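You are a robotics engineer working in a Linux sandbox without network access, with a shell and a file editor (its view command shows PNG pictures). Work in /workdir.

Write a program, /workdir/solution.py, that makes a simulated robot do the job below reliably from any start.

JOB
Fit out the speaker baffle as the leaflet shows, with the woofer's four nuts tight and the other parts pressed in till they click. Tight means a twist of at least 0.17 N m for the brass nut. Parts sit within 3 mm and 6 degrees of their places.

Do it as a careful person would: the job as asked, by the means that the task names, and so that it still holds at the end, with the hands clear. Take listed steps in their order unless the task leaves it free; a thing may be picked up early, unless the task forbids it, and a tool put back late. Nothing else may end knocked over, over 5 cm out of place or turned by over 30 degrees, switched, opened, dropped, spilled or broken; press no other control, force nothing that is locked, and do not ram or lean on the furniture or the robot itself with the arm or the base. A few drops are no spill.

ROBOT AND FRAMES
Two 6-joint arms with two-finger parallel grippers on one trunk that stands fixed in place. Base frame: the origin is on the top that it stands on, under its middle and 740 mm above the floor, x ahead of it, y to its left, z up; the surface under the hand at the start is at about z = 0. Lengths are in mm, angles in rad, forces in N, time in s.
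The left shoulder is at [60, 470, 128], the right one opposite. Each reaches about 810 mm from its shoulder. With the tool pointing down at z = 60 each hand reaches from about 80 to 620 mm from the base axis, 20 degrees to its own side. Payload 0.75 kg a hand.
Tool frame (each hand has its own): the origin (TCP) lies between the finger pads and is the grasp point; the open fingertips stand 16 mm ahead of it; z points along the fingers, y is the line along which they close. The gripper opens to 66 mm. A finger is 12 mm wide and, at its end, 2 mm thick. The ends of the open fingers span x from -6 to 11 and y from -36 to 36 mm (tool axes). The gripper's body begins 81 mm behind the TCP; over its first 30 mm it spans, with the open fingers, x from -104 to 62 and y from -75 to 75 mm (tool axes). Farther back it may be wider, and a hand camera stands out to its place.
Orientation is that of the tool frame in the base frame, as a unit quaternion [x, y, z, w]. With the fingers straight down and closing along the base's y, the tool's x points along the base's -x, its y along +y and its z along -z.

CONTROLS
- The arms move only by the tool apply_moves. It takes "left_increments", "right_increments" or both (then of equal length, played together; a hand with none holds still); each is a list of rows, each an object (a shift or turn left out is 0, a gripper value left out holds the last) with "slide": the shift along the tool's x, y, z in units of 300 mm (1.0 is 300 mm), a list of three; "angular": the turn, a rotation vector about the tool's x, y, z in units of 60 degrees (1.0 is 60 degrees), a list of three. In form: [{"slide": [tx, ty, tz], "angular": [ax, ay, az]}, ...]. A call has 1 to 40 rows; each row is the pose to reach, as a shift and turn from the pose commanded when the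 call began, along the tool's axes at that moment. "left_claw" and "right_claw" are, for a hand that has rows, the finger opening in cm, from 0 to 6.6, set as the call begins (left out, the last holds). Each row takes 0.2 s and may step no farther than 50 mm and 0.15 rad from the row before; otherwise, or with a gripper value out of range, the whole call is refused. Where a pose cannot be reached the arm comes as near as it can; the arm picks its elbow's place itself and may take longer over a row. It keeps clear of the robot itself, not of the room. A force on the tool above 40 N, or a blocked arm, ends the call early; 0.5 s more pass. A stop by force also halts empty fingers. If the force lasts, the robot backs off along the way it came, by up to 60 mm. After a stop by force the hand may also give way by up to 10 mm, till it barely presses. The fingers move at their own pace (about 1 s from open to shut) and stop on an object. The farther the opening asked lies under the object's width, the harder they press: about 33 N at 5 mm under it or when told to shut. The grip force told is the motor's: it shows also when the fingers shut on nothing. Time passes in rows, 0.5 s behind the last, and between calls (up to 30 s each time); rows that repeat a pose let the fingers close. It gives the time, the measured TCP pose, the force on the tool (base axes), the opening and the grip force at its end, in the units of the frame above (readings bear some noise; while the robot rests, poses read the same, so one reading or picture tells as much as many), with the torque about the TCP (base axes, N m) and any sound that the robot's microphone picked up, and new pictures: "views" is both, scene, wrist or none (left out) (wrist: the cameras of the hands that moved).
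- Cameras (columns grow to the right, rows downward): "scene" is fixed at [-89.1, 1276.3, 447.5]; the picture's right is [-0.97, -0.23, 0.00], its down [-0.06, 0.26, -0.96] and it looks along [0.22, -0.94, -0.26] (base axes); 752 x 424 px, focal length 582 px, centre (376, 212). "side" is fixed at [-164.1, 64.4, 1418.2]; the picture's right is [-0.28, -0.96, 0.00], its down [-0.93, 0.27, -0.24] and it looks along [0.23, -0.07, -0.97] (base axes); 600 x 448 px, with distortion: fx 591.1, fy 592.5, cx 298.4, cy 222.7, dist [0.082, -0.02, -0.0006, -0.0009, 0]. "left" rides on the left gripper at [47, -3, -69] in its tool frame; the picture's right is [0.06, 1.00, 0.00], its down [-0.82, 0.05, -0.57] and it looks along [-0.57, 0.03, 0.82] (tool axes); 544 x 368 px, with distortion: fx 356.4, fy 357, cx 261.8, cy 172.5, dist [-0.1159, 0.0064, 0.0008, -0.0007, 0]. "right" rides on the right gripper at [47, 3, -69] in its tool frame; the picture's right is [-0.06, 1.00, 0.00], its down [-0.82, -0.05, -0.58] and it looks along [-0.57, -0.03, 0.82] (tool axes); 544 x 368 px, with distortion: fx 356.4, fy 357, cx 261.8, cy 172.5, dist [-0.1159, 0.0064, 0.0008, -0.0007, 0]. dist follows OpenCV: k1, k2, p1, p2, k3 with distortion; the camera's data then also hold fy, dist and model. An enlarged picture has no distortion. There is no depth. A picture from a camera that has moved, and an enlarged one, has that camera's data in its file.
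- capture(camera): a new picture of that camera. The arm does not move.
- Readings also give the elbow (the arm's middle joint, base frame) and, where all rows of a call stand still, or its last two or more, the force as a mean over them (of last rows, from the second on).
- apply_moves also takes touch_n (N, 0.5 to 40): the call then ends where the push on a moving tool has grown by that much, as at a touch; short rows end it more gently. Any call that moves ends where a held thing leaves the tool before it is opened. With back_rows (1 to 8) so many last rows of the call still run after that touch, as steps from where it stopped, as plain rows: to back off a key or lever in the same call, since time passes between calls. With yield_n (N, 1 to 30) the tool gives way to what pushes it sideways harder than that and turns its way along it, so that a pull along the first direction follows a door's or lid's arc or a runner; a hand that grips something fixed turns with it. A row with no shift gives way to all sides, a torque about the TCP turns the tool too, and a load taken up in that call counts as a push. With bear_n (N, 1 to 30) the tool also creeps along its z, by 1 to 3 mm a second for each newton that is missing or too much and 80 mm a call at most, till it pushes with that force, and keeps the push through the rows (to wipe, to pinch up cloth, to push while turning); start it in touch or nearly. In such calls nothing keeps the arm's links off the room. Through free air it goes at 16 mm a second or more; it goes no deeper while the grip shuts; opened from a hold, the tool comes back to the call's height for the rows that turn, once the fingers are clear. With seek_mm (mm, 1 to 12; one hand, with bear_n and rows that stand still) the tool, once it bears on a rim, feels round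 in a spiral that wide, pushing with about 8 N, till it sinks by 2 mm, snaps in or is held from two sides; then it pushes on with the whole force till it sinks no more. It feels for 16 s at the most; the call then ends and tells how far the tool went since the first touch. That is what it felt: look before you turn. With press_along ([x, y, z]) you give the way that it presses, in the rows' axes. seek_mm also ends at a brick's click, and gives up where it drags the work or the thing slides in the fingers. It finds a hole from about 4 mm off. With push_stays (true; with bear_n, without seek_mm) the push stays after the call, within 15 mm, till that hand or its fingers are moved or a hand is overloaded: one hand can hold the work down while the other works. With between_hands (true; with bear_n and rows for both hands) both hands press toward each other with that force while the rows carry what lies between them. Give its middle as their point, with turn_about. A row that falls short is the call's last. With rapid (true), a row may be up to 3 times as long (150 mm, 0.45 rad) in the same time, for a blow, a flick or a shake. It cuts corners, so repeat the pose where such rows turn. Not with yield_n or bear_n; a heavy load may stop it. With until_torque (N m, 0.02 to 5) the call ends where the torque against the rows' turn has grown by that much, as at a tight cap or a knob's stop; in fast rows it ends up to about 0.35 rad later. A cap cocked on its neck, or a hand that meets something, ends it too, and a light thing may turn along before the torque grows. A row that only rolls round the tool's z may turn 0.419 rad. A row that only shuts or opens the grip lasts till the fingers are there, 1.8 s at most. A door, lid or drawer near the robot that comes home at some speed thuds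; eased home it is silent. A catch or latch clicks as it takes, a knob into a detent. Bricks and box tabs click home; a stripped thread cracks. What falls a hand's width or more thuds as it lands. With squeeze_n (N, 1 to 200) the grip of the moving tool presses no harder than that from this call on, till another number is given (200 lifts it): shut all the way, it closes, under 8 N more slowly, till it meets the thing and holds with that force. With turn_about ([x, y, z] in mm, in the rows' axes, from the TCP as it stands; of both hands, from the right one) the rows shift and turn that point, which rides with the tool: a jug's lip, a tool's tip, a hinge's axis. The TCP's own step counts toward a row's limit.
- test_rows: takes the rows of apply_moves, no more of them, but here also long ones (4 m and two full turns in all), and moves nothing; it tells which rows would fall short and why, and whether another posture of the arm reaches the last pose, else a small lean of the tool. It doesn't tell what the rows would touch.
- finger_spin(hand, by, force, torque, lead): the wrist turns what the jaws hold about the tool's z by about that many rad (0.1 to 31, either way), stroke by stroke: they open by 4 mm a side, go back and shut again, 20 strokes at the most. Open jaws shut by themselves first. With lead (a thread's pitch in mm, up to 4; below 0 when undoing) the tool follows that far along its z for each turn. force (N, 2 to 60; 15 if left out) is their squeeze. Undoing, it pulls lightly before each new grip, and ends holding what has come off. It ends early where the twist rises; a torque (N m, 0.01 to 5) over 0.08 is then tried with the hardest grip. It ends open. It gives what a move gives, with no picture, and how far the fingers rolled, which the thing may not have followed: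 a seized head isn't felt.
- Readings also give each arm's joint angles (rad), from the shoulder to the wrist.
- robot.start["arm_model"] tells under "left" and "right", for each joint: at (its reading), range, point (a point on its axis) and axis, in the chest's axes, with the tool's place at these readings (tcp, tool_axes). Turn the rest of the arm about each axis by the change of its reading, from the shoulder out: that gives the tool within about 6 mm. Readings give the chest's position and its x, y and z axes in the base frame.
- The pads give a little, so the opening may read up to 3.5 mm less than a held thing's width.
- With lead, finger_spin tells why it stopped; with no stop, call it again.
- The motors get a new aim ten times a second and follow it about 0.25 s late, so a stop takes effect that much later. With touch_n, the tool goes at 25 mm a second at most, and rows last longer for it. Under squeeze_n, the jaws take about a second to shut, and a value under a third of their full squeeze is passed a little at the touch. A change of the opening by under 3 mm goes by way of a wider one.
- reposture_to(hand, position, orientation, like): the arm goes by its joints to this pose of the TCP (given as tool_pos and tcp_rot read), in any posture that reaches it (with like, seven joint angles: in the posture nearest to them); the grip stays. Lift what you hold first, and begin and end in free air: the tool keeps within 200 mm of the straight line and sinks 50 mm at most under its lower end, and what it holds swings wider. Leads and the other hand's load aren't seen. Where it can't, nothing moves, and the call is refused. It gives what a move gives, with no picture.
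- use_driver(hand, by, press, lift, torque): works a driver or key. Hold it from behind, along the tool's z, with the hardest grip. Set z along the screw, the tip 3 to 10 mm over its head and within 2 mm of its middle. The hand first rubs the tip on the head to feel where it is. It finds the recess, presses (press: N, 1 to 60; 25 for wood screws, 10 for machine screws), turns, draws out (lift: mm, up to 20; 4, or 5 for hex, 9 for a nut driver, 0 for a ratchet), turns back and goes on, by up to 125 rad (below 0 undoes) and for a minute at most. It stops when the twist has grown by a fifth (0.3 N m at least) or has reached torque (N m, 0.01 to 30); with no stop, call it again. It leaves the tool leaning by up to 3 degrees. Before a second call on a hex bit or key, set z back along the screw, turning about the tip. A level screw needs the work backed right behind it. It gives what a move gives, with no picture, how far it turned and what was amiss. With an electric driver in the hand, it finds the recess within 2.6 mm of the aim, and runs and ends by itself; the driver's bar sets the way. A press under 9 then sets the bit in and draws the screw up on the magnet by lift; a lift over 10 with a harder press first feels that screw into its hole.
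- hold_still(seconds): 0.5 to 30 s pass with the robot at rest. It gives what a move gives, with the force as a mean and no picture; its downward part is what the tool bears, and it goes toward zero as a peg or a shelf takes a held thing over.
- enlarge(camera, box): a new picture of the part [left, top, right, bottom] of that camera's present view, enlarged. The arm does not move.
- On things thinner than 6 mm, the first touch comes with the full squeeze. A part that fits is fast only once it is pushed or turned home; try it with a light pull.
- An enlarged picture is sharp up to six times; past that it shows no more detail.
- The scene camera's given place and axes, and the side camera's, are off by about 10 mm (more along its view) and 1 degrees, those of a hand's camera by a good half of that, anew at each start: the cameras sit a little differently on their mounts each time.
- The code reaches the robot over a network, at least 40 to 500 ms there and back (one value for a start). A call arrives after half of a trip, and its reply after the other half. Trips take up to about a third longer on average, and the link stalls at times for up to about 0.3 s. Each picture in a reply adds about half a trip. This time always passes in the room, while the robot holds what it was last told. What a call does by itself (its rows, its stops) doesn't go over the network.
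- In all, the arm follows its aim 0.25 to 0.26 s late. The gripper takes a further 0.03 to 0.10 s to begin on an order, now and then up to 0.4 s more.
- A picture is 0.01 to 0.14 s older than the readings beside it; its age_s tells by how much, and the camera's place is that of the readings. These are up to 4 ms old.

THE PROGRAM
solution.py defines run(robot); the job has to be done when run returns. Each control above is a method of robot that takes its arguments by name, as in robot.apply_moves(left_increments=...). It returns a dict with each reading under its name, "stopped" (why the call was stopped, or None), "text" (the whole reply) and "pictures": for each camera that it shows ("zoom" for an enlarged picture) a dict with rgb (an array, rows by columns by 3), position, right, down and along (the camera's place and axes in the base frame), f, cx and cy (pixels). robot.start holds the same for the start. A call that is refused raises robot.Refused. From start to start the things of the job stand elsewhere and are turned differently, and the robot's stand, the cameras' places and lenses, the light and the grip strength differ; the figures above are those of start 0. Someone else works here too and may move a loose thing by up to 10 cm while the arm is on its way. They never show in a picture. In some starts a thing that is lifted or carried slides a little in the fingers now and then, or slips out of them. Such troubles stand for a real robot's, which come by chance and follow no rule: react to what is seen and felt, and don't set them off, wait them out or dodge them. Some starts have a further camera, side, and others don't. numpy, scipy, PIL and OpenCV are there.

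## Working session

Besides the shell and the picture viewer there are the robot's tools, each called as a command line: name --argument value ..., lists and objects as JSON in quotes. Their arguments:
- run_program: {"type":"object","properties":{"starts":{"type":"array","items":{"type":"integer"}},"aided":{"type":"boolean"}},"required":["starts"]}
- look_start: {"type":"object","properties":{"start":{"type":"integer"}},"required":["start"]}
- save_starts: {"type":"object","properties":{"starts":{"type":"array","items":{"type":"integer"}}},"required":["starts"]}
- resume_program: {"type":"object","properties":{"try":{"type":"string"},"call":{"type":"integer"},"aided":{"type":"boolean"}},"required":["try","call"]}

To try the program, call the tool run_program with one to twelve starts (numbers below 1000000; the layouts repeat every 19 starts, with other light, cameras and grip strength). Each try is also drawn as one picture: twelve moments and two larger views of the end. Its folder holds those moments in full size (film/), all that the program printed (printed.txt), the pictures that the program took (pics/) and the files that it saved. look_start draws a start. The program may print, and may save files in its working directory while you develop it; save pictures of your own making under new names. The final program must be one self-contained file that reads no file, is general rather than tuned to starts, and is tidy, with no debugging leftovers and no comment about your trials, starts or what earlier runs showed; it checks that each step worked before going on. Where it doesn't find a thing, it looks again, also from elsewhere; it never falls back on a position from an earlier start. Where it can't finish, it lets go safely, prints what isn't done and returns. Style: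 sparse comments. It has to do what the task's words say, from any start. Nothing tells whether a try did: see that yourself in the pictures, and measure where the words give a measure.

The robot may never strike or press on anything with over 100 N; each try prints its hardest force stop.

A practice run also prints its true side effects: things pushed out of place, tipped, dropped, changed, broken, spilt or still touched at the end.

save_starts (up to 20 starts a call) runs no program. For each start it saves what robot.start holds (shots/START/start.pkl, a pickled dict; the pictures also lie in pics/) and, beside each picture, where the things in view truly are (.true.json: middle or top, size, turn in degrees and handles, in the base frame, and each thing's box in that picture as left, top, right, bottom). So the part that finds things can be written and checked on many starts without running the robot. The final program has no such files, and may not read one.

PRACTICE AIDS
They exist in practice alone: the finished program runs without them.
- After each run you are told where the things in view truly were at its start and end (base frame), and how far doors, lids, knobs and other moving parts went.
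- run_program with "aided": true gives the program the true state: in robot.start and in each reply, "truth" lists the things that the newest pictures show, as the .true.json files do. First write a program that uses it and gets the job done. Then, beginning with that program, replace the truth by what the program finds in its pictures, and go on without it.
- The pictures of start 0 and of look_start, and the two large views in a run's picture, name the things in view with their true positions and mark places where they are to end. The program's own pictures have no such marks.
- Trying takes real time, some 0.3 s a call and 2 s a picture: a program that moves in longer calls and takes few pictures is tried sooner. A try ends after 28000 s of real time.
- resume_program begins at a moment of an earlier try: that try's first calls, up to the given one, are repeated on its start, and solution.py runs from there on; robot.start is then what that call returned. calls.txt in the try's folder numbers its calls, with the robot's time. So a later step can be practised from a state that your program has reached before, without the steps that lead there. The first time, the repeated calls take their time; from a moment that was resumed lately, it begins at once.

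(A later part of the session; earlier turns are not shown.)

```bash
cd /workdir; ls; cat final.sh dev.sh; wc -l src/*.py; diff -r src /tmp/src_bak15 && echo same; cat src/f_arm.py
```

```text
__pycache__
build.sh
dev.py
dev.sh
exp
final.sh
lib.py
mont.py
pics
runs
shots
solution.py
src
src_old
start0
tmp
tools_m.py
#!/bin/bash
cd /workdir && cat src/*.py | grep -vE '^\s*(log|draw|trace)\(' > solution.py && python3 -m py_compile solution.py && wc solution.py
#!/bin/bash
cd /workdir && ./build.sh exp/dev_tail.py exp/truth.py exp/dev_run.py "$@"
    87 src/a_math.py
    94 src/b_shape.py
    47 src/c_kin.py
   185 src/d_view.py
   149 src/e_kinds.py
   394 src/f_arm.py
   149 src/g_bench.py
   152 src/h_plan.py
   134 src/i_hands.py
   238 src/j_scout.py
   350 src/k_fit.py
   119 src/l_job.py
  2098 total
same


TIP, OPEN, TRUNK = 15.7, 66.0, (-10, 0)
DOWN = np.diag([-1.0, 1.0, -1.0])
HOUSING = [(-60, -112), (-72, -108), (-85, -105), (-95, -100), (-106, -95), (-112, -106), (-118, -118), (-85, -140)]
BODY = np.array([(x, y, z) for x, z in HOUSING for y in range(-24, 25, 12)]
                + [(x, y, z) for x, z in ((50, -72), (62, -85), (50, -98)) for y in (-12, 0, 12)]
                + [(x, y, -81) for x in range(-35, 30, 16) for y in range(-75, 76, 15)]
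                + [(x, y, -105) for x in (-35, 0, 28) for y in (-75, -40, 0, 40, 75)], float)


class Setback(Exception):
    """A step went wrong and is to be tried anew."""


class Astray(Setback):
    """The baffle is not where it was."""


def aim(yaw, lean=0.0):
    """A tool orientation: a lean above zero lifts the camera's side."""
    return spin(UP * yaw) @ DOWN @ spin(EY * lean)


def finger_points(opening, side, depths, margin=0.0):
    return np.array([(x, side * y, TIP + margin - d) for d in depths
                     for x in (-1 - 0.37 * d - margin, 3, 8.8 + 0.2 * d + margin)
                     for y in (opening / 2 + 0.06 * d - margin, opening / 2 + 1.9 + 0.44 * d + margin)])


@functools.cache
def gripper_points(opening):
    depths = (0, 4, 9, 15, 22, 30, 40, 52, 65)
    return np.vstack([finger_points(opening, -1, depths), finger_points(opening, 1, depths), BODY])


def finger_shape(opening):
    shape = Shape()
    for side in (-1, 1):
        y = opening / 2 - 0.1
        near, far, outer = vec(8.8, y, TIP), vec(-1, y, TIP), vec(8.8, y + 1.9, TIP)
        for a, b in ((near, far), (far, far + vec(-13, 3.5, -35)), (outer, outer + vec(4.4, 9.7, -22))):
            shape.line((a + (b - a) * 0.1) * (1, side, 1), (a + (b - a) * 0.9) * (1, side, 1), 1.2)
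    return shape


def increments(poses):
    return [{'slide': (pose.p / 300).tolist(), 'angular': (rotvec_of(pose.R) / (60 * DEG)).tolist()} for pose in poses]


class Arm:
    """Moves one arm by its true, calibrated tool pose."""

    SLACK = vec(2.3, 14.5, 7.3, 1.7, 3.2, 2) * 1e-3
    STIFFNESS = vec(100, 250, 250, 30, 60, 10) * 1e3
    # Errors: base shift (3), joint offsets (6), sag of elbow and wrist, camera shift (3) and turn (3).
    TYPICAL = np.r_[np.zeros(9), 0.1 * DEG, 0.15 * DEG, np.zeros(6)]
    SPREAD = np.r_[1, 1, 1.5, vec(1, 0.5, 0.6, 2, 2, 2.5, 0.08, 0.25) * DEG, 5, 5, 6, np.full(3, 0.4 * DEG)]

    def __init__(self, robot, side):
        self.robot, self.side = robot, side
        self.linkage = Linkage(robot.start['arm_model'][side], vec(*robot.start['chest position']))
        self.errors, self.prior, self.trust = self.TYPICAL.copy(), self.TYPICAL.copy(), np.diag(self.SPREAD ** -2)
        self.lag, self.load, self.held, self.barred = np.zeros(6), None, None, []
        self.snaps = self.pops = 0
        self.read(robot.start)
        self.lens = picture = robot.start['pictures'][side]
        axes = Rotation.from_matrix(np.column_stack([picture['right'], picture['down'], picture['along']]))
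        self.mount = self.linkage.forward(self.q).inv() @ Pose(axes.as_matrix(), picture['position'])

    def read(self, reply):
        self.q = np.array(reply[self.side + '_joint angles'])[Linkage.JOINTS] * self.linkage.signs
        finer = self.linkage.inverse(Pose(self.linkage.forward(self.q).R, reply[self.side + '_tool_pos']))
        if finer is not None and np.abs(finer - self.q).max() < 0.01:
            self.q = finer
        self.opening, self.force = reply[self.side + '_grip_width'], vec(*reply[self.side + '_contact_force'])

    def bend(self, q, errors):
        elbow, wrist, axes, tool = self.linkage.links(q)
        hand = (wrist + tool.p) / 2
        moments = [np.cross(0.4 * (wrist - elbow) + hand - elbow, -UP), np.cross(hand - wrist, -UP)]
        torques = 9.81e-3 * vec(0, 0, moments[0] @ axes[2], moments[1] @ axes[3], moments[1] @ axes[4], 0)
        return errors[3:9] + torques * errors[[9, 9, 9, 10, 10, 10]]

    def tool_at(self, q, errors=None):
        errors = self.errors if errors is None else errors
        return self.linkage.forward(q + self.bend(q, errors)).shifted(errors[:3])

    def camera_at(self, q, errors=None):
        errors = self.errors if errors is None else errors
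        return self.tool_at(q, errors) @ self.mount.nudged(errors[11:])

    @property
    def tool(self):
        return self.tool_at(self.q)

    @property
    def eye(self):
        return self.mount.nudged(self.errors[11:])

    @property
    def berth(self):
        """The room to keep on the way; it is slight under a part that could roll off if it fell."""
        return 26 if self.load and self.load.kind in BULKY else 15

    def solve(self, tool, margin=0.0):
        q = self.linkage.inverse(tool.shifted(-self.errors[:3]), margin)
        return None if q is None else q - self.bend(q, self.errors)

    def reaches(self, tool):
        """Whether the arm gets there with some play left, and clear of itself."""
        if any(norm(tool.minus(other) * (1, 1, 1, 100, 100, 100)) < 35 for other in self.barred):
            return False
        tool = tool.shifted(-self.errors[:3])
        q = self.linkage.inverse(tool, 0.1)
        if q is None or q[4] < 0.25 or q[2] - self.linkage.crank < 0.25 or abs(q[3]) > 1.5:
            return False
        elbow, wrist, _, _ = self.linkage.links(q)
        if np.linalg.norm(np.linspace(elbow, wrist, 12)[:, :2] - TRUNK, axis=1).min() < 55:
            return False
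        points = tool @ BODY
        for a, b in ((self.linkage.shoulder, elbow), (elbow, wrist)):
            nearest = a + np.outer(np.clip((points - a) @ (b - a) / norm(b - a) ** 2, 0, 1), b - a)
            if np.linalg.norm(points - nearest, axis=1).min() < 55:
                return False
        return True

    def span(self, points):
        """How far out from the shoulder the points lie."""
        return np.linalg.norm((points - self.linkage.shoulder)[..., :2], axis=-1)

    def overload(self, tool, part):
        """By how much the shoulder reaches out too far to lift the part; only the woofer weighs enough."""
        lever = self.span(tool.p - 0.73 * self.linkage.hand * tool.axis)
        return lever - 520 if part and part.kind is WOOFER else -math.inf

    def call(self, control, **args):
        try:
            reply = getattr(self.robot, control)(**args)
        except self.robot.Refused as refusal:
            log('REFUSED', refusal)
            raise Setback(str(refusal)) from None
        heard = reply.get('heard') or ''
        self.snaps, self.pops = self.snaps + heard.count('snap'), self.pops + heard.count('pop')
        return reply

    def rows(self, poses, claw=None, turn=0.145, **args):
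        """Moves through poses given from the commanded one, in steps that the robot takes."""
        rows = []
        for a, b in zip([Pose()] + poses, poses):
            step = b.minus(a)
            n = math.ceil(max(norm(step[:3]) / 48, norm(step[3:]) / turn, 1))
            rows += [a.nudged(step * i / n) for i in range(1, n + 1)]
        args[self.side + '_increments'] = increments(rows)
        if claw is not None:
            args[self.side + '_claw'] = min(claw, OPEN) / 10
        reply = self.call('apply_moves', **args)
        self.read(reply)
        return reply

    def relative(self, aims):
        """The poses of these joint aims, seen from the commanded one; lag is how far that lies beyond the readings."""
        back = self.linkage.forward(self.q + self.lag).inv()
        return [back @ self.linkage.forward(q) for q in aims]

    def admits(self, tool):
        """Asks the robot whether it lets the hand come that near to its base, and a little nearer."""
        tool = tool.shifted(unit((self.linkage.shoulder - tool.p) * (1, 1, 0)) * 3)
        way = [self.solve(tool.shifted(UP * up - tool.axis * back)) for up, back in ((50, 40), (0, 40), (0, 0))]
        if any(q is None for q in way):
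            return False
        way = [self.q + (way[0] - self.q) * s for s in (0.25, 0.5, 0.75)] + way
        return 'short' not in self.call('test_rows', **{self.side + '_increments': increments(self.relative(way))})['text']

    def command(self, aims, **args):
        reply = self.rows(self.relative(aims), **args)
        self.lag = aims[-1] - self.q
        if reply['stopped'] or 'out of reach' in reply['text']:
            self.lag = np.zeros(6)
        return reply

    def play(self, path, rest=0, bear=None, **args):
        """Runs through joint readings, leading each joint by its dead band; in touch, it bears down with that force more."""
        start, q, lag, aims = self.q, self.q, np.clip(self.lag, -self.SLACK, self.SLACK), []
        for goal in path:
            moves = np.abs(goal - q) > 0.0008
            lag, q = np.where(moves, np.sign(goal - q) * self.SLACK, lag), np.where(moves, goal, q)
            aims.append(q + lag + self.strain(UP * (bear or 0)))
        reply = self.command(aims + aims[-1:] * rest, **args)
        if reply['stopped']:
            raise Setback('the %s hand was stopped (%s)' % (self.side, reply['stopped']))
        if 'out of reach' in reply['text']:
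            if norm(self.tool.p - self.tool_at(q).p) > 4:
                raise Setback('the %s hand fell short' % self.side)
        elif bear is None:
            self.lag = np.where(np.abs(self.q - start) > 0.0025, lag, np.clip(self.lag, -self.SLACK, self.SLACK))

    def joints(self, tool):
        q = self.solve(tool)
        if q is None:
            raise Setback('the %s hand cannot reach there' % self.side)
        return q

    def route(self, start, goal, stride):
        """Joint readings along a straight line."""
        step = goal.minus(start)
        n = math.ceil(max(norm(step[:3]) / stride, norm(step[3:]) / 0.1, 1))
        return [self.joints(start.nudged(step * i / n)) for i in range(1, n + 1)]

    def follow(self, path, rest=1, **args):
        steps = []
        for a, b in zip([self.q] + path, path):
            step = self.linkage.forward(b).minus(self.linkage.forward(a))
            n = math.ceil(max(norm(step[:3]) / 40, norm(step[3:]) / 0.125, 1))
            steps += [a + (b - a) * i / n for i in range(1, n + 1)]
        for i in range(0, len(steps), 32):
            self.play(steps[i:i + 32], rest if i + 32 >= len(steps) else 0, **args)

    def line(self, goal, stride=20, **args):
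        self.follow(self.route(self.tool, goal, stride), **args)

    def settle(self, goal, within=1.2, upright=0.5):
        """Corrects the pose till it is near the goal, and tells how near."""
        for tries_left in range(4, -1, -1):
            miss = goal.minus(self.tool)
            gap = norm(miss[:3] * (1, 1, upright))
            if not tries_left or self.force[2] > 12 or (gap < within and norm(miss[3:]) < 0.012):
                return gap
            self.line(goal, 8)

    def bulk(self):
        """Points of the gripper and its load, in the tool's frame."""
        if not self.load:
            return gripper_points(OPEN)
        return np.vstack([gripper_points(round(self.opening)), self.held @ self.load.kind.shape.points[::3]])

    def lowest(self, tool):
        return (tool @ self.bulk())[:, 2].min()

    def levelled(self, tool, level):
        """The pose with its lowest point at that level, and drawn in as far as the reach asks."""
        tool = tool.shifted(UP * (level - self.lowest(tool)))
        inward = unit((self.linkage.shoulder - tool.p) * (1, 1, 0))
        for pull in range(0, 120, 5):
            q = self.solve(tool.shifted(inward * pull))
            if q is not None and q[2] - self.linkage.crank > 0.15:
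                return tool.shifted(inward * pull)
        return tool

    def raised(self, tool, level):
        return self.levelled(tool, max(level, self.lowest(tool)))

    def arc(self, start, goal, bow, stride):
        """Poses on the way that the joints take, bowed to the side."""
        a, b, aside = self.joints(start), self.joints(goal), unit(np.cross(goal.p - start.p, UP)) * bow

        def way(n):
            return [self.tool_at(a + (b - a) * s).shifted(aside * math.sin(math.pi * s)) for s in np.linspace(0, 1, n + 1)]

        steps = [after.minus(before) for before, after in itertools.pairwise(way(10))]
        return way(math.ceil(10 * max(max(norm(step[:3]) / stride, norm(step[3:]) / 0.12, 0.1) for step in steps)))

    def roll(self, to, stride, wait, **args):
        """Turns the last joint alone; tells whether the call was stopped."""
        start = self.q + self.lag
        by = to - start[5]
        n = math.ceil(abs(by) / stride)
        reply = self.rows([Pose()] * wait + [Pose(spin(UP * by * i / n)) for i in range(1, n + 1)], turn=0.415, **args)
        self.lag = np.zeros(6) if reply['stopped'] else np.r_[start[:5], to] - self.q
        return reply['stopped'] or ''

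    def strain(self, force):
        """How far the joints give under a force on the tool."""
        elbow, wrist, axes, tool = self.linkage.links(self.q + self.bend(self.q, self.errors))
        pivots = np.array([self.linkage.shoulder] * 2 + [elbow] + [wrist] * 3)
        return (np.cross(tool.p - pivots, -force) * axes).sum(1) / self.STIFFNESS

    def push(self, force):
        strain = self.strain(UP * force)
        self.command([self.q + strain + np.clip(strain * 3, -self.SLACK, self.SLACK)] * 2)

    def descend(self, goal, guided):
        """Creeps down over the goal and yields the force that it meets; it steers till it is at the guided height."""
        self.play([0.7 * self.q + 0.3 * self.joints(goal.shifted(UP * (self.tool.p[2] - goal.p[2] - 9)))])
        friction, met, sunk = [], 0, 0
        for _ in range(50):
            z = self.tool.p[2]
            here, lower = (self.joints(goal.shifted(UP * (z - goal.p[2] - depth))) for depth in (0, 1))
            step, free = 1.5 * (lower - here), z - goal.p[2] > guided and met < 3
            if met > 3:
                # The joints give aslant, so the way that the tool has sunk under their strain is set straight.
                give = self.strain(UP * 3.5)
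                step = give + sunk * (lower - here - give / (z - self.tool_at(self.q + give).p[2]))
            if stopped := self.command([self.q + self.lag + step + 0.3 * free * (here - self.q)])['stopped']:
                raise Setback('the %s hand was stopped (%s)' % (self.side, stopped))
            if free or not friction:
                friction.append(self.force[2])
            sunk = (z - self.tool.p[2]) * (met > 3)
            met = self.force[2] - min(np.median(friction), 4.5)
            log('  crept', self.tool.p - goal.p, 'met', met, felt(self))
            yield met
            if self.force[2] > 32:
                return

    def relax(self, **args):
        self.command([self.q + np.clip(self.lag, -self.SLACK, self.SLACK) / 2], **args)

    def feel_in(self):
        """Feels for the hole, then takes off the strain that this may leave."""
        down = -UP @ self.linkage.forward(self.q).R
        if not self.command([self.q + self.lag] * 5, bear_n=9, seek_mm=4, press_along=down.tolist())['stopped']:
            self.lag = self.strain(self.force)
            self.relax()

    def grip(self, opening):
        self.command([self.q + self.lag], claw=opening)

    def view(self, picture, q=None, opening=None):
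        q = self.q if q is None else q
        view = View(picture, self.camera_at(q))
        for side in (-1, 1):
            view.cover(self.tool_at(q) @ finger_points(opening or self.opening, side, np.arange(0, 65, 8), 0.8))
        trace(self, view, q)
        return view

    def picture(self):
        return self.call('capture', camera=self.side)['pictures'][self.side]

    def look(self, points=None):
        """A new picture, enlarged to the given points."""
        if points is not None:
            whole = View(self.lens, self.camera_at(self.q))
            pixels = np.clip(whole.pixels(points), 0, whole.size)
            size = whole.size * np.clip((np.ptp(pixels, axis=0) / whole.size).max(), 0.2, 1)
            if size[0] < 0.7 * whole.size[0]:
                corner = np.clip((pixels.min(0) + pixels.max(0) - size) / 2, 0, whole.size - size)
                reply = self.call('enlarge', camera=self.side, box=np.r_[corner, corner + size].round().astype(int).tolist())
                return self.view(reply['pictures']['zoom'])
        return self.view(self.picture())

    def viewpoint(self, point, R, distance, rise=6 * DEG):
        """The tool pose from which the camera sees the point a little above the fingers."""
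        return Pose(R, point - R @ (self.eye @ (vec(0, -math.sin(rise), math.cos(rise)) * distance)))

    def find_fingers(self, pictures):
        """Tells from the open fingers' outline how the camera sits."""
        view = View(dict(self.lens, rgb=np.mean([p['rgb'] for p in pictures], axis=0)), self.mount)
        shape = finger_shape(OPEN)
        shade = cv2.GaussianBlur(np.log(view.rgb.max(2).astype(np.float32) + 8), (0, 0), 2)
        shifts = np.array(list(itertools.product(np.arange(-15, 16, 1.5), np.arange(-12, 13, 1.5), np.arange(-18, 19, 2))))
        pixels = view.pixels(shape.points)
        across = (view.pixels(shape.points + shape.tangents) - pixels)[:, ::-1] * (1, -1)
        middles = view.pixels(vec(3, 36, TIP - 10) * np.c_[np.ones(len(pixels)), np.sign(shape.points[:, 1]), np.ones(len(pixels))])
        across *= 4 * np.sign(((pixels - middles) * across).sum(1, keepdims=True)) / np.linalg.norm(across, axis=1, keepdims=True)
        pixels = view.pixels(shape.points + shifts[:, None])
        contrast = np.clip(view.sample(shade, pixels + across) - view.sample(shade, pixels - across), -1, 0.7).mean(1)
        trust = trust_of(self.SPREAD[11:14], self.SPREAD[14:] / DEG)
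        fit = view.fit([(shape, Pose())], Pose(p=shifts[contrast.argmax()]), (8, 5, 3, 3), trust, prior=Pose())
        lever = np.eye(6)
        lever[:3, 3:] = np.cross(self.mount.p, np.eye(3)).T
        self.prior[11:] = self.errors[11:] = (fit.pose.inv() @ self.mount).minus(self.mount)
        spread = np.linalg.inv(fit.info + trust) + np.linalg.inv(trust_of(0.4, 0.3))
        self.trust[11:, 11:] = trust + lever.T @ np.linalg.inv(spread) @ lever


Sight = namedtuple('Sight', 'arm q seen weight')


def sight_of(arm, q, view, fit):
    """A measure of the baffle's pose relative to the camera, for the calibration."""
    spread = np.linalg.inv(fit.info + trust_of(50, 20)) * 2 + np.linalg.inv(trust_of(0.5, 0.1))
    return Sight(arm, q, view.pose.inv() @ fit.pose, np.linalg.cholesky(np.linalg.inv(spread)).T)


def calibrate(arms, sights, guess):
    """Finds the arms' errors from sights of the resting baffle; gives its pose."""
    roots = [np.linalg.cholesky(arm.trust).T for arm in arms]

    def misfit(x):
        errors = dict(zip(arms, x[3:].reshape(len(arms), -1)))
        place = flat(x[0], x[1], BOARD_TOP, x[2])
        return np.concatenate([root @ (errors[arm] - arm.prior) for arm, root in zip(arms, roots)]
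                              + [s.weight @ (s.arm.camera_at(s.q, errors[s.arm]) @ s.seen).minus(place) for s in sights])

    x = np.concatenate([guess.p[:2], [guess.yaw]] + [arm.errors for arm in arms])
    scale = np.concatenate([[5, 5, 0.02]] + [Arm.SPREAD] * len(arms))
    for loss in ('linear', 'soft_l1'):
        x = optimize.least_squares(misfit, x, x_scale=scale, loss=loss, f_scale=2, max_nfev=12).x
    log('misfit', np.abs(misfit(x)).mean(), np.abs(misfit(x)).max())
    if np.abs(misfit(x)).mean() > 3:
        raise Setback('the sights of the baffle disagree')
    for arm, errors in zip(arms, x[3:].reshape(len(arms), -1)):
        arm.errors = errors
    return flat(x[0], x[1], BOARD_TOP, x[2])
```

```bash
cd /workdir; cat src/g_bench.py src/h_plan.py src/i_hands.py; cat tmp/t8.py; cat exp/short.py
```

```text
COMPASS = np.array([(math.cos(a), math.sin(a), 0) for a in np.arange(12) * math.pi / 6] + [(0, 0, 0)])


def attitudes(kind, fineness=5):
    """The orientations in which a part comes to rest."""
    step = min(15 * DEG, fineness / kind.size)
    for tilt in kind.rests:
        turns = [0] if tilt % 180 == 0 and not kind.period else np.arange(0, math.pi / 2 if kind is WOOFER else 2 * math.pi, step)
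        yield from (spin(UP * turn) @ spin(EX * tilt * DEG) for turn in turns)


def resting(kind, R, x, y, ground):
    """The pose with that orientation whose middle lies over x, y."""
    middle = R[:, 2] * kind.height / 2
    return Pose(R, (x - middle[0], y - middle[1], ground - (kind.shape.points @ R[2]).min()))


def untwisted(kind, pose):
    """The same pose of a round part, with its y axis level."""
    if kind.period:
        return pose
    return Pose(spin(UP * math.atan2(pose.axis[1], pose.axis[0])) @ spin(EY * pose.tilt), pose.p)


class Bench:
    """What is known of the things on the bench."""

    def __init__(self, arms):
        self.parts, self.board, self.baffle, self.leaflet = [], None, None, None
        self.fixtures, self.guards, self.tubs = Shape().rod(55, 0, 400, TRUNK), Shape(), Shape()
        for arm in arms:
            self.fixtures.rod(100, 0, 9, arm.linkage.shoulder[:2]).rod(65, 0, 170, arm.linkage.shoulder[:2])
            self.guards.rod(116, -50, 85, arm.linkage.shoulder[:2])
        for x in (-493, 493):
            self.tubs.block((92, 168), 0, 84, (x, 205)).block((80, 115), 84, 165, (x, 235))

    @property
    def things(self):
        return self.parts + [thing for thing in (self.baffle, self.board) if thing]

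    @property
    def fitted(self):
        return [part for part in self.parts if part.seat]

    @property
    def assembly(self):
        return BAFFLE.alone + [(part.kind.shape, part.seat) for part in self.fitted if part.kind is not NUT]

    def loose(self, kind):
        return [part for part in self.parts if part.kind is kind and not part.seat]

    def carrier(self, slot):
        for thing in self.fitted + [self.baffle]:
            if thing.kind is slot.carrier:
                return thing
        raise Setback('the %s is not in its place' % slot.carrier.name)

    def move_baffle(self, pose):
        self.baffle.pose = pose
        for part in self.fitted:
            part.pose = pose @ part.seat

    def overhang(self):
        """How far the baffle stands out over the board's edge."""
        return (np.abs(self.board.pose.inv() @ self.baffle.pose @ BAFFLE.shape.points)[:, :2] - BOARD.shape.blocks[0][3:5]).max()

    def rockings(self):
        """The poses that the baffle may take where it has a foot or two off the board."""
        level = flat(*self.baffle.pose.p[:2], BOARD_TOP, self.baffle.pose.yaw)
        ways = [way for way in COMPASS if self.ground(level.p + way * 100) < BOARD_TOP or self.ground(level.p + way * 165) < BOARD_TOP]
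        return [level] + [level.nudged(np.r_[0, 0, -sunk, np.cross(UP, way) * 3 * DEG]) for way in ways for sunk in (0, 4)]

    def around(self, point, reach, skip=()):
        return [thing for thing in self.things
                if thing not in skip and norm((thing.middle - point)[:2]) < thing.kind.radius + reach]

    def crowded(self, part):
        """Whether the part lies near enough to another thing to lean on it."""
        reach = part.kind.size + 8
        return any(thing.kind.shape.distance(thing.pose.inv() @ part.middle[None])[0] < reach
                   for thing in self.around(part.middle, reach, [part, self.board]))

    def screens(self, point, skip):
        return [(thing.kind.shape, thing.pose) for thing in self.around(point, 200, [self.board, *skip])]

    def ground(self, points):
        """The height of the surface under each point."""
        plates, height = [(part, BOARD_TOP + PANEL) for part in self.fitted if part.kind in (WOOFER, CROSSOVER)], 0.0
        for thing, foot in [(self.board, 0), (self.baffle, BOARD_TOP)] + plates:
            box = thing.kind.shape.blocks[0]
            height = np.where((np.abs(thing.pose.inv() @ points)[..., :2] < box[3:5]).all(-1), foot + box[5], height)
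        return height

    def lay_board(self, pose):
        """Until it is seen, the leaflet is taken to stand close behind the board."""
        self.board = Thing(BOARD, pose)
        self.leaflet = Thing(LEAFLET, pose @ Pose(spin(EX * -30 * DEG), (0, 150, 2)))

    def leeway(self, points):
        """Each point's gap from the walls, the tubs and the leaflet."""
        if not self.board:
            return np.min([570 - np.abs(points[:, 1]), 430 + 0.57 * points[:, 2] - points[:, 0], points[:, 2] - 150], axis=0)
        local = self.board.pose.inv() @ points
        return np.min([750 - np.abs(local[:, 0]), self.tubs.distance(local),
                       LEAFLET.shape.distance(self.leaflet.pose.inv() @ points) - 3], axis=0)

    def room(self, points, skip=None):
        """The least gap between these points and anything else."""
        gaps = [points[:, 2].min(), self.fixtures.distance(points).min(), self.leeway(points).min()]
        for thing in self.around(points[0], 170, [skip]):
            gaps.append(thing.kind.shape.distance(thing.pose.inv() @ points).min())
        return min(gaps)

    def pinch(self, tool):
        """How far the gripper reaches into the space that the robot keeps free around its bases."""
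        return -self.guards.distance(tool @ gripper_points(OPEN)).min()

    def clearance(self, arm, tool, opening=OPEN, skip=None):
        """The room that the hand has in that pose; below zero where it cannot be there."""
        if not arm.reaches(tool) or self.leeway(arm.linkage.links(arm.solve(tool))[0][None])[0] < 10:
            return -1
        return self.room(tool @ gripper_points(min(opening, OPEN)), skip)

    def holds(self, points):
        """At which of these places a part may lie."""
        points = points * (1, 1, 0) + UP * 12
        x, y, _ = (self.board.pose.inv() @ points).T
        return (np.abs(x) < 600) & (y < 290) & (points[:, 0] > -40) & (self.leeway(points) > 4) & (self.fixtures.distance(points) > 8)

    def area(self, cell):
        grid = self.board.pose @ np.array(list(itertools.product(np.arange(-560, 561, cell), np.arange(-360, 241, cell), [12.0])))
        return grid[self.holds(grid)]

    def spots(self, thing, arm):
        """Free, flat places within the arm's reach where a part can be set down."""
        size = thing.kind.size
        spots = self.area(20 if size < 40 else 12)
        heights, span = self.ground(spots[:, None] + COMPASS * min(size + 12, 38)), arm.span(spots)
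        spots[:, 2] = heights.max(1)
        spots = spots[(np.ptp(heights, axis=1) == 0) & (spots[:, 2] <= BOARD_TOP) & (spots[:, 0] > 90) & (span > 220) & (span < 575)]
        return [spot for spot in spots if self.room(spot + COMPASS * min(size + 25, 60) + UP * 12, thing) > 2]

    def takes(self, thing, pose):
        """Whether a part set down in that pose has room all round."""
        low, high = Thing(thing.kind, pose).bounds(0)[[0, -1]]
        xs, ys = (np.linspace(a, b, math.ceil((b - a) / 20) + 1) for a, b in zip(low[:2], high[:2]))
        return self.room(np.array(list(itertools.product(xs, ys, [low[2] + 12]))), thing) > 8


Pick = namedtuple('Pick', 'cost arm grasp width opening lean')
Plan = namedtuple('Plan', 'cost arm grasp width opening goal final')


def cheapest(plans):
    return min((plan for plan in plans if plan.cost < math.inf), key=lambda plan: plan.cost, default=None)


def toppled(grasp, lean):
    """The orientation of a part laid on its side so that this grasp comes from above."""
    return spin(grasp.R[:, 1] * -np.sign(lean) * math.pi / 2)


class Planner:
    """Chooses the arm and grasp for a part, and whether it goes straight to its slot or is first set down."""

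    LEANS = (0, -12, 12, -24, 24, -40, 40, -50, 50, -65, 65, -90, 90, -128, 128, -140, 140, 180)

    def __init__(self, bench, arms):
        self.bench, self.arms, self.failed = bench, arms, []

    def effort(self, arm, tool, opening, skip):
        """How awkward that pose of the tool is."""
        if tool.axis[2] > -0.45 or (room := self.bench.clearance(arm, tool, opening, skip)) < 0.5:
            return math.inf
        pinch, overload = self.bench.pinch(tool), arm.overload(tool, skip)
        if pinch > 25 or overload > 20 or self.bench.clearance(arm, tool.shifted(UP * 15 - tool.axis * 35), opening, skip) < 0.5:
            return math.inf
        q, leeway = arm.solve(tool), self.bench.leeway(tool @ gripper_points(min(opening, OPEN))).min()
        repeats = sum(norm(tool.minus(other) * (1, 1, 1, 60, 60, 60)) < 25 for other in self.failed)
        return (3 / min(room, 8) + np.interp(pinch, (-7, 3, 25), (0, 4, 6)) + np.interp(overload, (-45, 0, 20), (0, 2.2, 7))
                + max(20 - leeway, 0) / 15 + 1.5 * repeats + 0.2 * abs(q[5]) + 0.3 * abs(q[3]) + 0.45 / (q[2] - arm.linkage.crank) ** 2)

    def lifted(self, part, grasp, width):
        """The grasp, raised till the open fingertips clear what the part lies on."""
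        lowest = min((part.pose @ grasp @ finger_points(width + 14, side, [0]))[:, 2].min() for side in (-1, 1))
        return grasp.shifted(part.pose.R[2] * max(0, part.bounds(0)[:, 2].min() + 2 - lowest))

    def grasp(self, part, turn, width, lean):
        """The tool's pose in the part's frame."""
        kind, R = part.kind, aim(turn * DEG, lean * DEG)
        if abs(lean) <= 24:
            bite = min(kind.height - kind.tips - abs(lean) * 0.1, 24) / 2
            return Pose(R, UP * (kind.tips + abs(lean) * 0.1 + bite) - R @ vec(2, 0, TIP - bite))
        middle = UP * (kind.height * 1.2 + kind.tips) / 2.2
        grasp = Pose(R, middle - R @ vec(3, 0, TIP - min(kind.height * 0.35, 9)))
        return self.lifted(part, self.lifted(Thing(kind, Pose(toppled(grasp, lean))), grasp, width), width)

    def grasps(self, part):
        """Grasps, each with the jaws' width and its lean: across the part's axis, by its ends if it lies on its side,
        and by the crossover board's large socket, which serves only to move that board."""
        kind, axis = part.kind, part.pose.axis
        for (turn, width), lean in itertools.product(kind.grips, self.LEANS):
            slope = abs(part.pose.R[2] @ aim(turn * DEG)[:, 1])
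            if slope < (0.55 if abs(lean) <= 24 else 0.3) and (width != 12 or abs(lean) <= 12):
                yield self.grasp(part, turn, width, lean), width, lean
        if abs(axis[2]) < 0.3 and kind.height < 45:
            for side, lean in itertools.product((-1, 1), (0, -20, 20)):
                R = aim(math.atan2(axis[1], axis[0]) + side * math.pi / 2, lean * DEG)
                grasp = part.pose.inv() @ Pose(R, part.middle - R @ vec(3, 0, TIP - 4))
                yield self.lifted(part, grasp, kind.height), kind.height, 90
        if kind is CROSSOVER:
            for R in (aim(-math.pi / 2), aim(math.pi / 2)):
                yield Pose(R, vec(0, -19, PLATE + 1.5) - R @ vec(4, 0, TIP)), 28.2, 30

    def picks(self, part):
        """The best pick of each family that leads to the same choice of placings."""
        picks, best = [], {}
        for (grasp, width, lean), arm in itertools.product(self.grasps(part), self.arms):
            shifts = (0, -10, 10) if part.kind is RESISTOR and width < 40 else (0,)
            for shift, gap in itertools.product(shifts, (14, 7)):
                tool = part.pose @ grasp.shifted(EX * shift)
                effort = self.effort(arm, tool, width + gap, part)
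                cost = (effort + min(abs(lean), 36) / 15 + abs(tool.R[2, 1]) * (1 if abs(lean) <= 24 else 4)
                        + (width == 40) + 1.5 * (gap < 14) + 0.15 * abs(shift))
                picks.append(Pick(cost, arm, grasp.shifted(EX * shift), width, width + gap, lean))
                if effort < 2 or not arm.reaches(tool):
                    break
        for pick in sorted(picks, key=lambda pick: pick.cost):
            tool, turn = part.pose @ pick.grasp, math.atan2(pick.grasp.R[1, 1], pick.grasp.R[0, 1]) + 0.01
            family = pick.arm, pick.lean, pick.width, round(turn % part.kind.period / DEG) if part.kind.period else 0
            if pick.cost < math.inf and family not in best and (self.bench.pinch(tool) < -15 or pick.arm.admits(tool)):
                best[family] = pick
        return list(best.values())

    def placing(self, pick, part, goals, frame=None):
        """The best of these goals for a part held so; they are final if they are given in a carrier's frame."""
        efforts = [self.effort(pick.arm, (frame or Pose()) @ goal @ pick.grasp, pick.width + 10, part) for goal in goals]
        return Plan(pick.cost + min(efforts), *pick[1:5], goals[np.argmin(efforts)], frame is not None)

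    def fitting(self, pick, part, slot):
        turns = np.arange(0, 2 * math.pi - 0.01, part.kind.period or 15 * DEG)
        return self.placing(pick, part, [slot.place @ flat(0, 0, 0, turn) for turn in turns], self.bench.carrier(slot).pose)

    def direct(self, part, slot, picks):
        plans = [self.fitting(pick, part, slot) for pick in picks if abs(pick.lean) <= (12 if part.kind is NUT else 24)]
        return cheapest(plans)

    def plan(self, part, slot):
        picks = self.picks(part)
        direct = self.direct(part, slot, picks)
        if direct and direct.cost < 4.5:
            return direct
        ease = {arm: min(self.fitting(Pick(abs(lean) / 15, arm, self.grasp(part, turn, width, lean), width, OPEN, lean), part, slot).cost
                         for turn, width in part.kind.grips[:2] for lean in ((0,) if part.kind is NUT else (0, -12, 12)))
                for arm in self.arms}
        finisher = min(ease, key=ease.get)
        relay = self.relay(part, picks, finisher, self.bench.carrier(slot).pose @ slot.place.p)
        if direct and (not relay or direct.cost < relay.cost + ease[finisher] + 2 * part.moves):
            return direct
        if not relay:
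            raise Setback('there is no way to grasp the %s' % part.kind.name)
        return relay

    def relay(self, part, picks, finisher, target):
        """Stands the part up, or else lays it down, within reach of the arm that is to fit it."""
        kind, plans = part.kind, []
        spots = sorted(self.bench.spots(part, finisher), key=lambda spot: norm(spot - part.middle) + 0.7 * norm(spot - target)
                       + 2 * max(0, spot[0] - target[0] + 60) + 3 * max(0, finisher.span(spot) - 480))
        for standing in (True, False):
            if any(plan.cost < 7 for plan in plans):
                break
            for pick in [pick for pick in picks if (abs(pick.lean) <= 50) == standing][:4]:
                tipped = np.eye(3) if standing else part.pose.R if abs(pick.grasp.R[2, 1]) > 0.9 else toppled(pick.grasp, pick.lean)
                near = [spot for spot in spots if 200 < pick.arm.span(spot) < 560][:120]
                for rank, spot in enumerate(near[::len(near) // 15 + 1]):
                    goals = [resting(kind, spin(UP * yaw) @ tipped, *spot) for yaw in np.arange(12) * 30 * DEG]
                    goals = [goal for goal in goals if self.bench.takes(part, goal) and (standing or self.raisable(pick.arm, part, goal))]
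                    if goals:
                        plan = self.placing(pick, part, goals)
                        plans.append(plan._replace(cost=plan.cost + 0.1 * rank + 2.5 * (1 + part.moves) * (not standing)))
                        if plan.cost < pick.cost + 1.4:
                            break
        return cheapest(plans)

    def raisable(self, arm, part, pose):
        """Whether a part laid down like this can be stood up from there."""
        laid = Thing(part.kind, untwisted(part.kind, pose))
        tools = [(laid.pose @ self.grasp(laid, turn, width, -50), width) for turn, width in part.kind.grips]
        return any(abs(tool.R[2, 1]) < 0.12 and self.effort(arm, tool, width + 14, part) < 3.5 for tool, width in tools)

    def touch(self, part, point, opening):
        """The arm and the upright pose that best bring the fingertips to a point of a fitted part."""
        turns = [turn * DEG for turn, width in part.kind.grips if width == part.kind.grips[0][1]]
        tools = [part.pose @ Pose(aim(turn), point - aim(turn) @ vec(4, 0, TIP)) for turn in turns]
        choices = [(self.effort(arm, tool, opening, part), arm, tool) for arm in self.arms for tool in tools]
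        cost, arm, tool = min(choices, key=lambda choice: choice[0])
        if cost == math.inf:
            raise Setback('the %s is out of reach' % part.kind.name)
        return arm, tool


Shot = namedtuple('Shot', 'arm q picture')


class Hands:
    """Brings one hand at a time over the bench, to work or to look."""

    def __init__(self, arms, bench):
        self.arms, self.bench, self.out = arms, bench, list(arms)

    def headroom(self, arm, tool, level):
        """The lowest level, from the given one up, at which the hand has room at this place, and how much it has there."""
        found = []
        while not found or found[-1][1] < arm.berth and level < 250:
            lifted = arm.levelled(tool, level)
            room = min(self.bench.room(lifted @ arm.bulk(), arm.load), 10 - self.bench.pinch(lifted), arm.berth)
            found.append((level, -1 if arm.solve(lifted) is None else room))
            level += max(arm.berth + 1 - room, 8)
        return max(found, key=lambda f: round(f[1]))

    def crossing(self, arm, goal, bow):
        """The room on a bowed way to the goal, how far a load could fall from it, and its joint readings."""
        floor = arm.berth + 1 if arm.load else 85 if self.bench.parts else 165
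        tools = arm.arc(arm.raised(arm.tool, floor), arm.raised(goal, floor), bow, 22 if arm.load else 38)
        levels, rooms = np.array([self.headroom(arm, tool, floor if arm.load and 0 < i < len(tools) - 1 else max(floor, arm.lowest(tool)))
                                  for i, tool in enumerate(tools)]).T
        apart = np.abs(np.subtract.outer(*[np.arange(len(tools))] * 2))
        levels = (levels - 20 * np.maximum(apart - 1, 0)).max(1)
        tools = [arm.levelled(tool, level) for tool, level in zip(tools, levels)]
        places = np.array([tool @ (UP * TIP) for tool in tools])
        ground = self.bench.ground(places) if arm.load else 0
        fall = levels - ground + 40 * (ground > BOARD_TOP) + 100 * (places[:, 0] < 0)
        path = arm.route(arm.tool, tools[0], 25) + [arm.joints(tool) for tool in tools[1:]] + arm.route(tools[-1], goal, 20)
        room = rooms.min() - min(rooms[0] - 5, 0)  # A hand may always leave a narrow place.
        return min(room, 25 - max(arm.overload(tool, arm.load) for tool in tools)), fall.sum(), path

    def travel(self, arm, goal, **args):
        """Goes there by a way that has room; a load is carried low over the bench."""
        step = goal.minus(arm.tool)
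        if norm(step[:2]) < 25 and norm(step[3:]) < 0.2:
            return arm.line(goal, rest=2, **args)
        ways = []
        for bow in (0, 60, -60, 130, -130):
            with contextlib.suppress(Setback):
                ways.append(self.crossing(arm, goal, bow))
            if ways and ways[-1][0] >= arm.berth and not arm.load:
                break
        room, _, path = max(ways, key=lambda way: (way[0] // 4, -way[1]), default=(-1, 0, None))
        if room < 0:
            raise Setback('the %s hand has no way there' % arm.side)
        arm.follow(path, rest=2, **args)

    def park(self, arm):
        tools = [Pose(aim(0, 20 * DEG), arm.linkage.shoulder * (1, out, 0) + (210, 0, 250)) for out in (0.93, 0.85, 0.77, 0.7)]
        self.travel(arm, max(tools, key=lambda tool: min(self.bench.clearance(arm, tool), 25)), claw=OPEN)
        self.out.remove(arm)

    def go(self, arm, goal, **args):
        for other in [other for other in self.out if other is not arm]:
            self.park(other)
        self.out = [arm]
        try:
            self.travel(arm, goal, **args)
        except Setback:
            arm.barred += [] if arm.load else [goal]
            raise

    def shoot(self, arm, tools):
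        """Takes a picture from each pose, the nearest first."""
        tools, shots = list(tools), []
        while tools:
            tool = min(tools, key=lambda tool: np.abs((arm.solve(tool) - arm.q) * (1.5, 1, 1, 1, 1, 1)).max())
            tools.remove(tool)
            with contextlib.suppress(Setback):
                self.go(arm, tool, claw=OPEN)
                shots.append(Shot(arm, arm.q, arm.picture()))
        return shots

    def stations(self, arm, heights):
        """Poses from which the hand's camera looks down on the bench."""
        for heading, radius, roll, lean, z in itertools.product(
                np.arange(-135, 136, 15) * DEG, range(140, 541, 80), (0, 90, -90, 150, -150), (10, 28), heights):
            R = aim(heading + roll * DEG, lean * DEG)
            eye = arm.linkage.shoulder * (1, 1, 0) + (radius * math.cos(heading), radius * math.sin(heading), z)
            tool = Pose(R, eye - R @ arm.eye.p)
            if eye[0] > 60 and self.bench.clearance(arm, tool) > 25:
                yield tool

    def coverage(self, points, times, heights):
        """For each arm, poses that together show each point so many times."""
        choices, seen, ease = [], [], []
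        for arm in self.arms:
            view = arm.view(arm.lens, opening=OPEN)
            view.blind = cv2.dilate(view.blind, np.ones((41, 41)))
            for tool in self.stations(arm, heights):
                view.pose = tool @ arm.eye
                rays = view.pose.p - points
                choices.append((arm, tool))
                seen.append(view.sees(view.pixels(points), 22) & (np.hypot(*rays[:, :2].T) < 0.8 * rays[:, 2]))
                ease.append(1 / (1 + 0.25 * abs(arm.solve(tool)[5])))
        seen, ease, need = np.array(seen, np.float32), np.array(ease), np.full(len(points), float(times))
        chosen = {arm: [] for arm in self.arms}
        while (gain := seen @ need ** 2 * ease).max() > 0.012 * len(points):
            arm, tool = choices[gain.argmax()]
            chosen[arm].append(tool)
            need = np.maximum(need - seen[gain.argmax()], 0)
            ease *= [other is not arm or norm(pose.minus(tool) * (1, 1, 1, 60, 60, 60)) > 70 for other, pose in choices]
        return chosen

    def circle(self, arm, point):
        """Four poses that show the point from postures as unlike as can be."""
        tools = [arm.viewpoint(point, aim(yaw * DEG, lean * DEG), distance)
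                 for yaw, lean, distance in itertools.product(range(0, 360, 30), (-25, -5, 15, 35), (240, 320, 400))]
        postures = [(tool, arm.solve(tool)) for tool in tools if arm.lowest(tool) > 125 and self.bench.clearance(arm, tool) > 30]
        postures = sorted([p for p in postures if abs(p[1][5]) < 2.2], key=lambda p: norm(p[0].p - point))[:60]
        chosen = sorted(postures, key=lambda p: norm(p[1] - arm.q))[:1]
        for _ in range(3 if chosen else 0):
            chosen.append(max(postures, key=lambda p: min(norm((p[1] - q) * (2, 2, 2, 1, 1, 0.5)) for _, q in chosen)))
        return [tool for tool, _ in chosen]

    def outlook(self, arm, thing, like=None):
        """The best pose for a close look at a part, one that shows an end of it; like is the orientation to keep near."""
        distance = 125 + 1.5 * thing.kind.size
        choices = [aim(yaw * DEG, lean * DEG) for yaw, lean in itertools.product(range(-180, 180, 20), range(-36, 37, 12))]
        found = []
        for R, far in itertools.product(choices + ([] if like is None else [like]), (0, 70)):
            tool = arm.viewpoint(thing.middle, R, distance + far, 12 * DEG)
            steep = angle_between(tool @ arm.eye.p - thing.middle, UP)
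            if steep < 50 * DEG and arm.reaches(tool):
                turn = abs(arm.solve(tool)[5]) * 0.2 if like is None else norm(rotvec_of(R @ like.T)) * 0.5
                found.append((abs(steep - 20 * DEG) + turn + far / 100 + 5 * max(0, 0.5 - thing.facing(tool @ arm.eye.p)), tool))
        tools = (tool for _, tool in sorted(found, key=lambda f: f[0]))
        return next((tool for tool in tools if self.bench.clearance(arm, tool) > 12 and self.bench.pinch(tool) < -8), None)
import pickle,re,glob,collections,numpy as np
c=collections.Counter()
for f in sorted(glob.glob('/workdir/runs/034_*/log.pkl')+glob.glob('/workdir/runs/032_*/log.pkl')):
    for n,k,r in pickle.load(open(f,'rb')):
        if n!='test_rows': continue
        a=np.array([x['angular'] for x in list(k.values())[0]]); wrap=np.linalg.norm(np.diff(a,axis=0),axis=1).max()>3
        m=re.search(r'\(row (\d+): ([a-z0-9 \']+)',r['text'])
        c[('wrapped' if wrap else 'plain', 'ok' if not m else ('way ' if int(m.group(1))<=4 else 'goal ')+m.group(2)[:22])]+=1
for k,v in sorted(c.items()): print(k,v)

Job.undone = lambda self: [slot for slot in STEPS[7:] if slot not in self.done or not self.placed[slot].seat]
```

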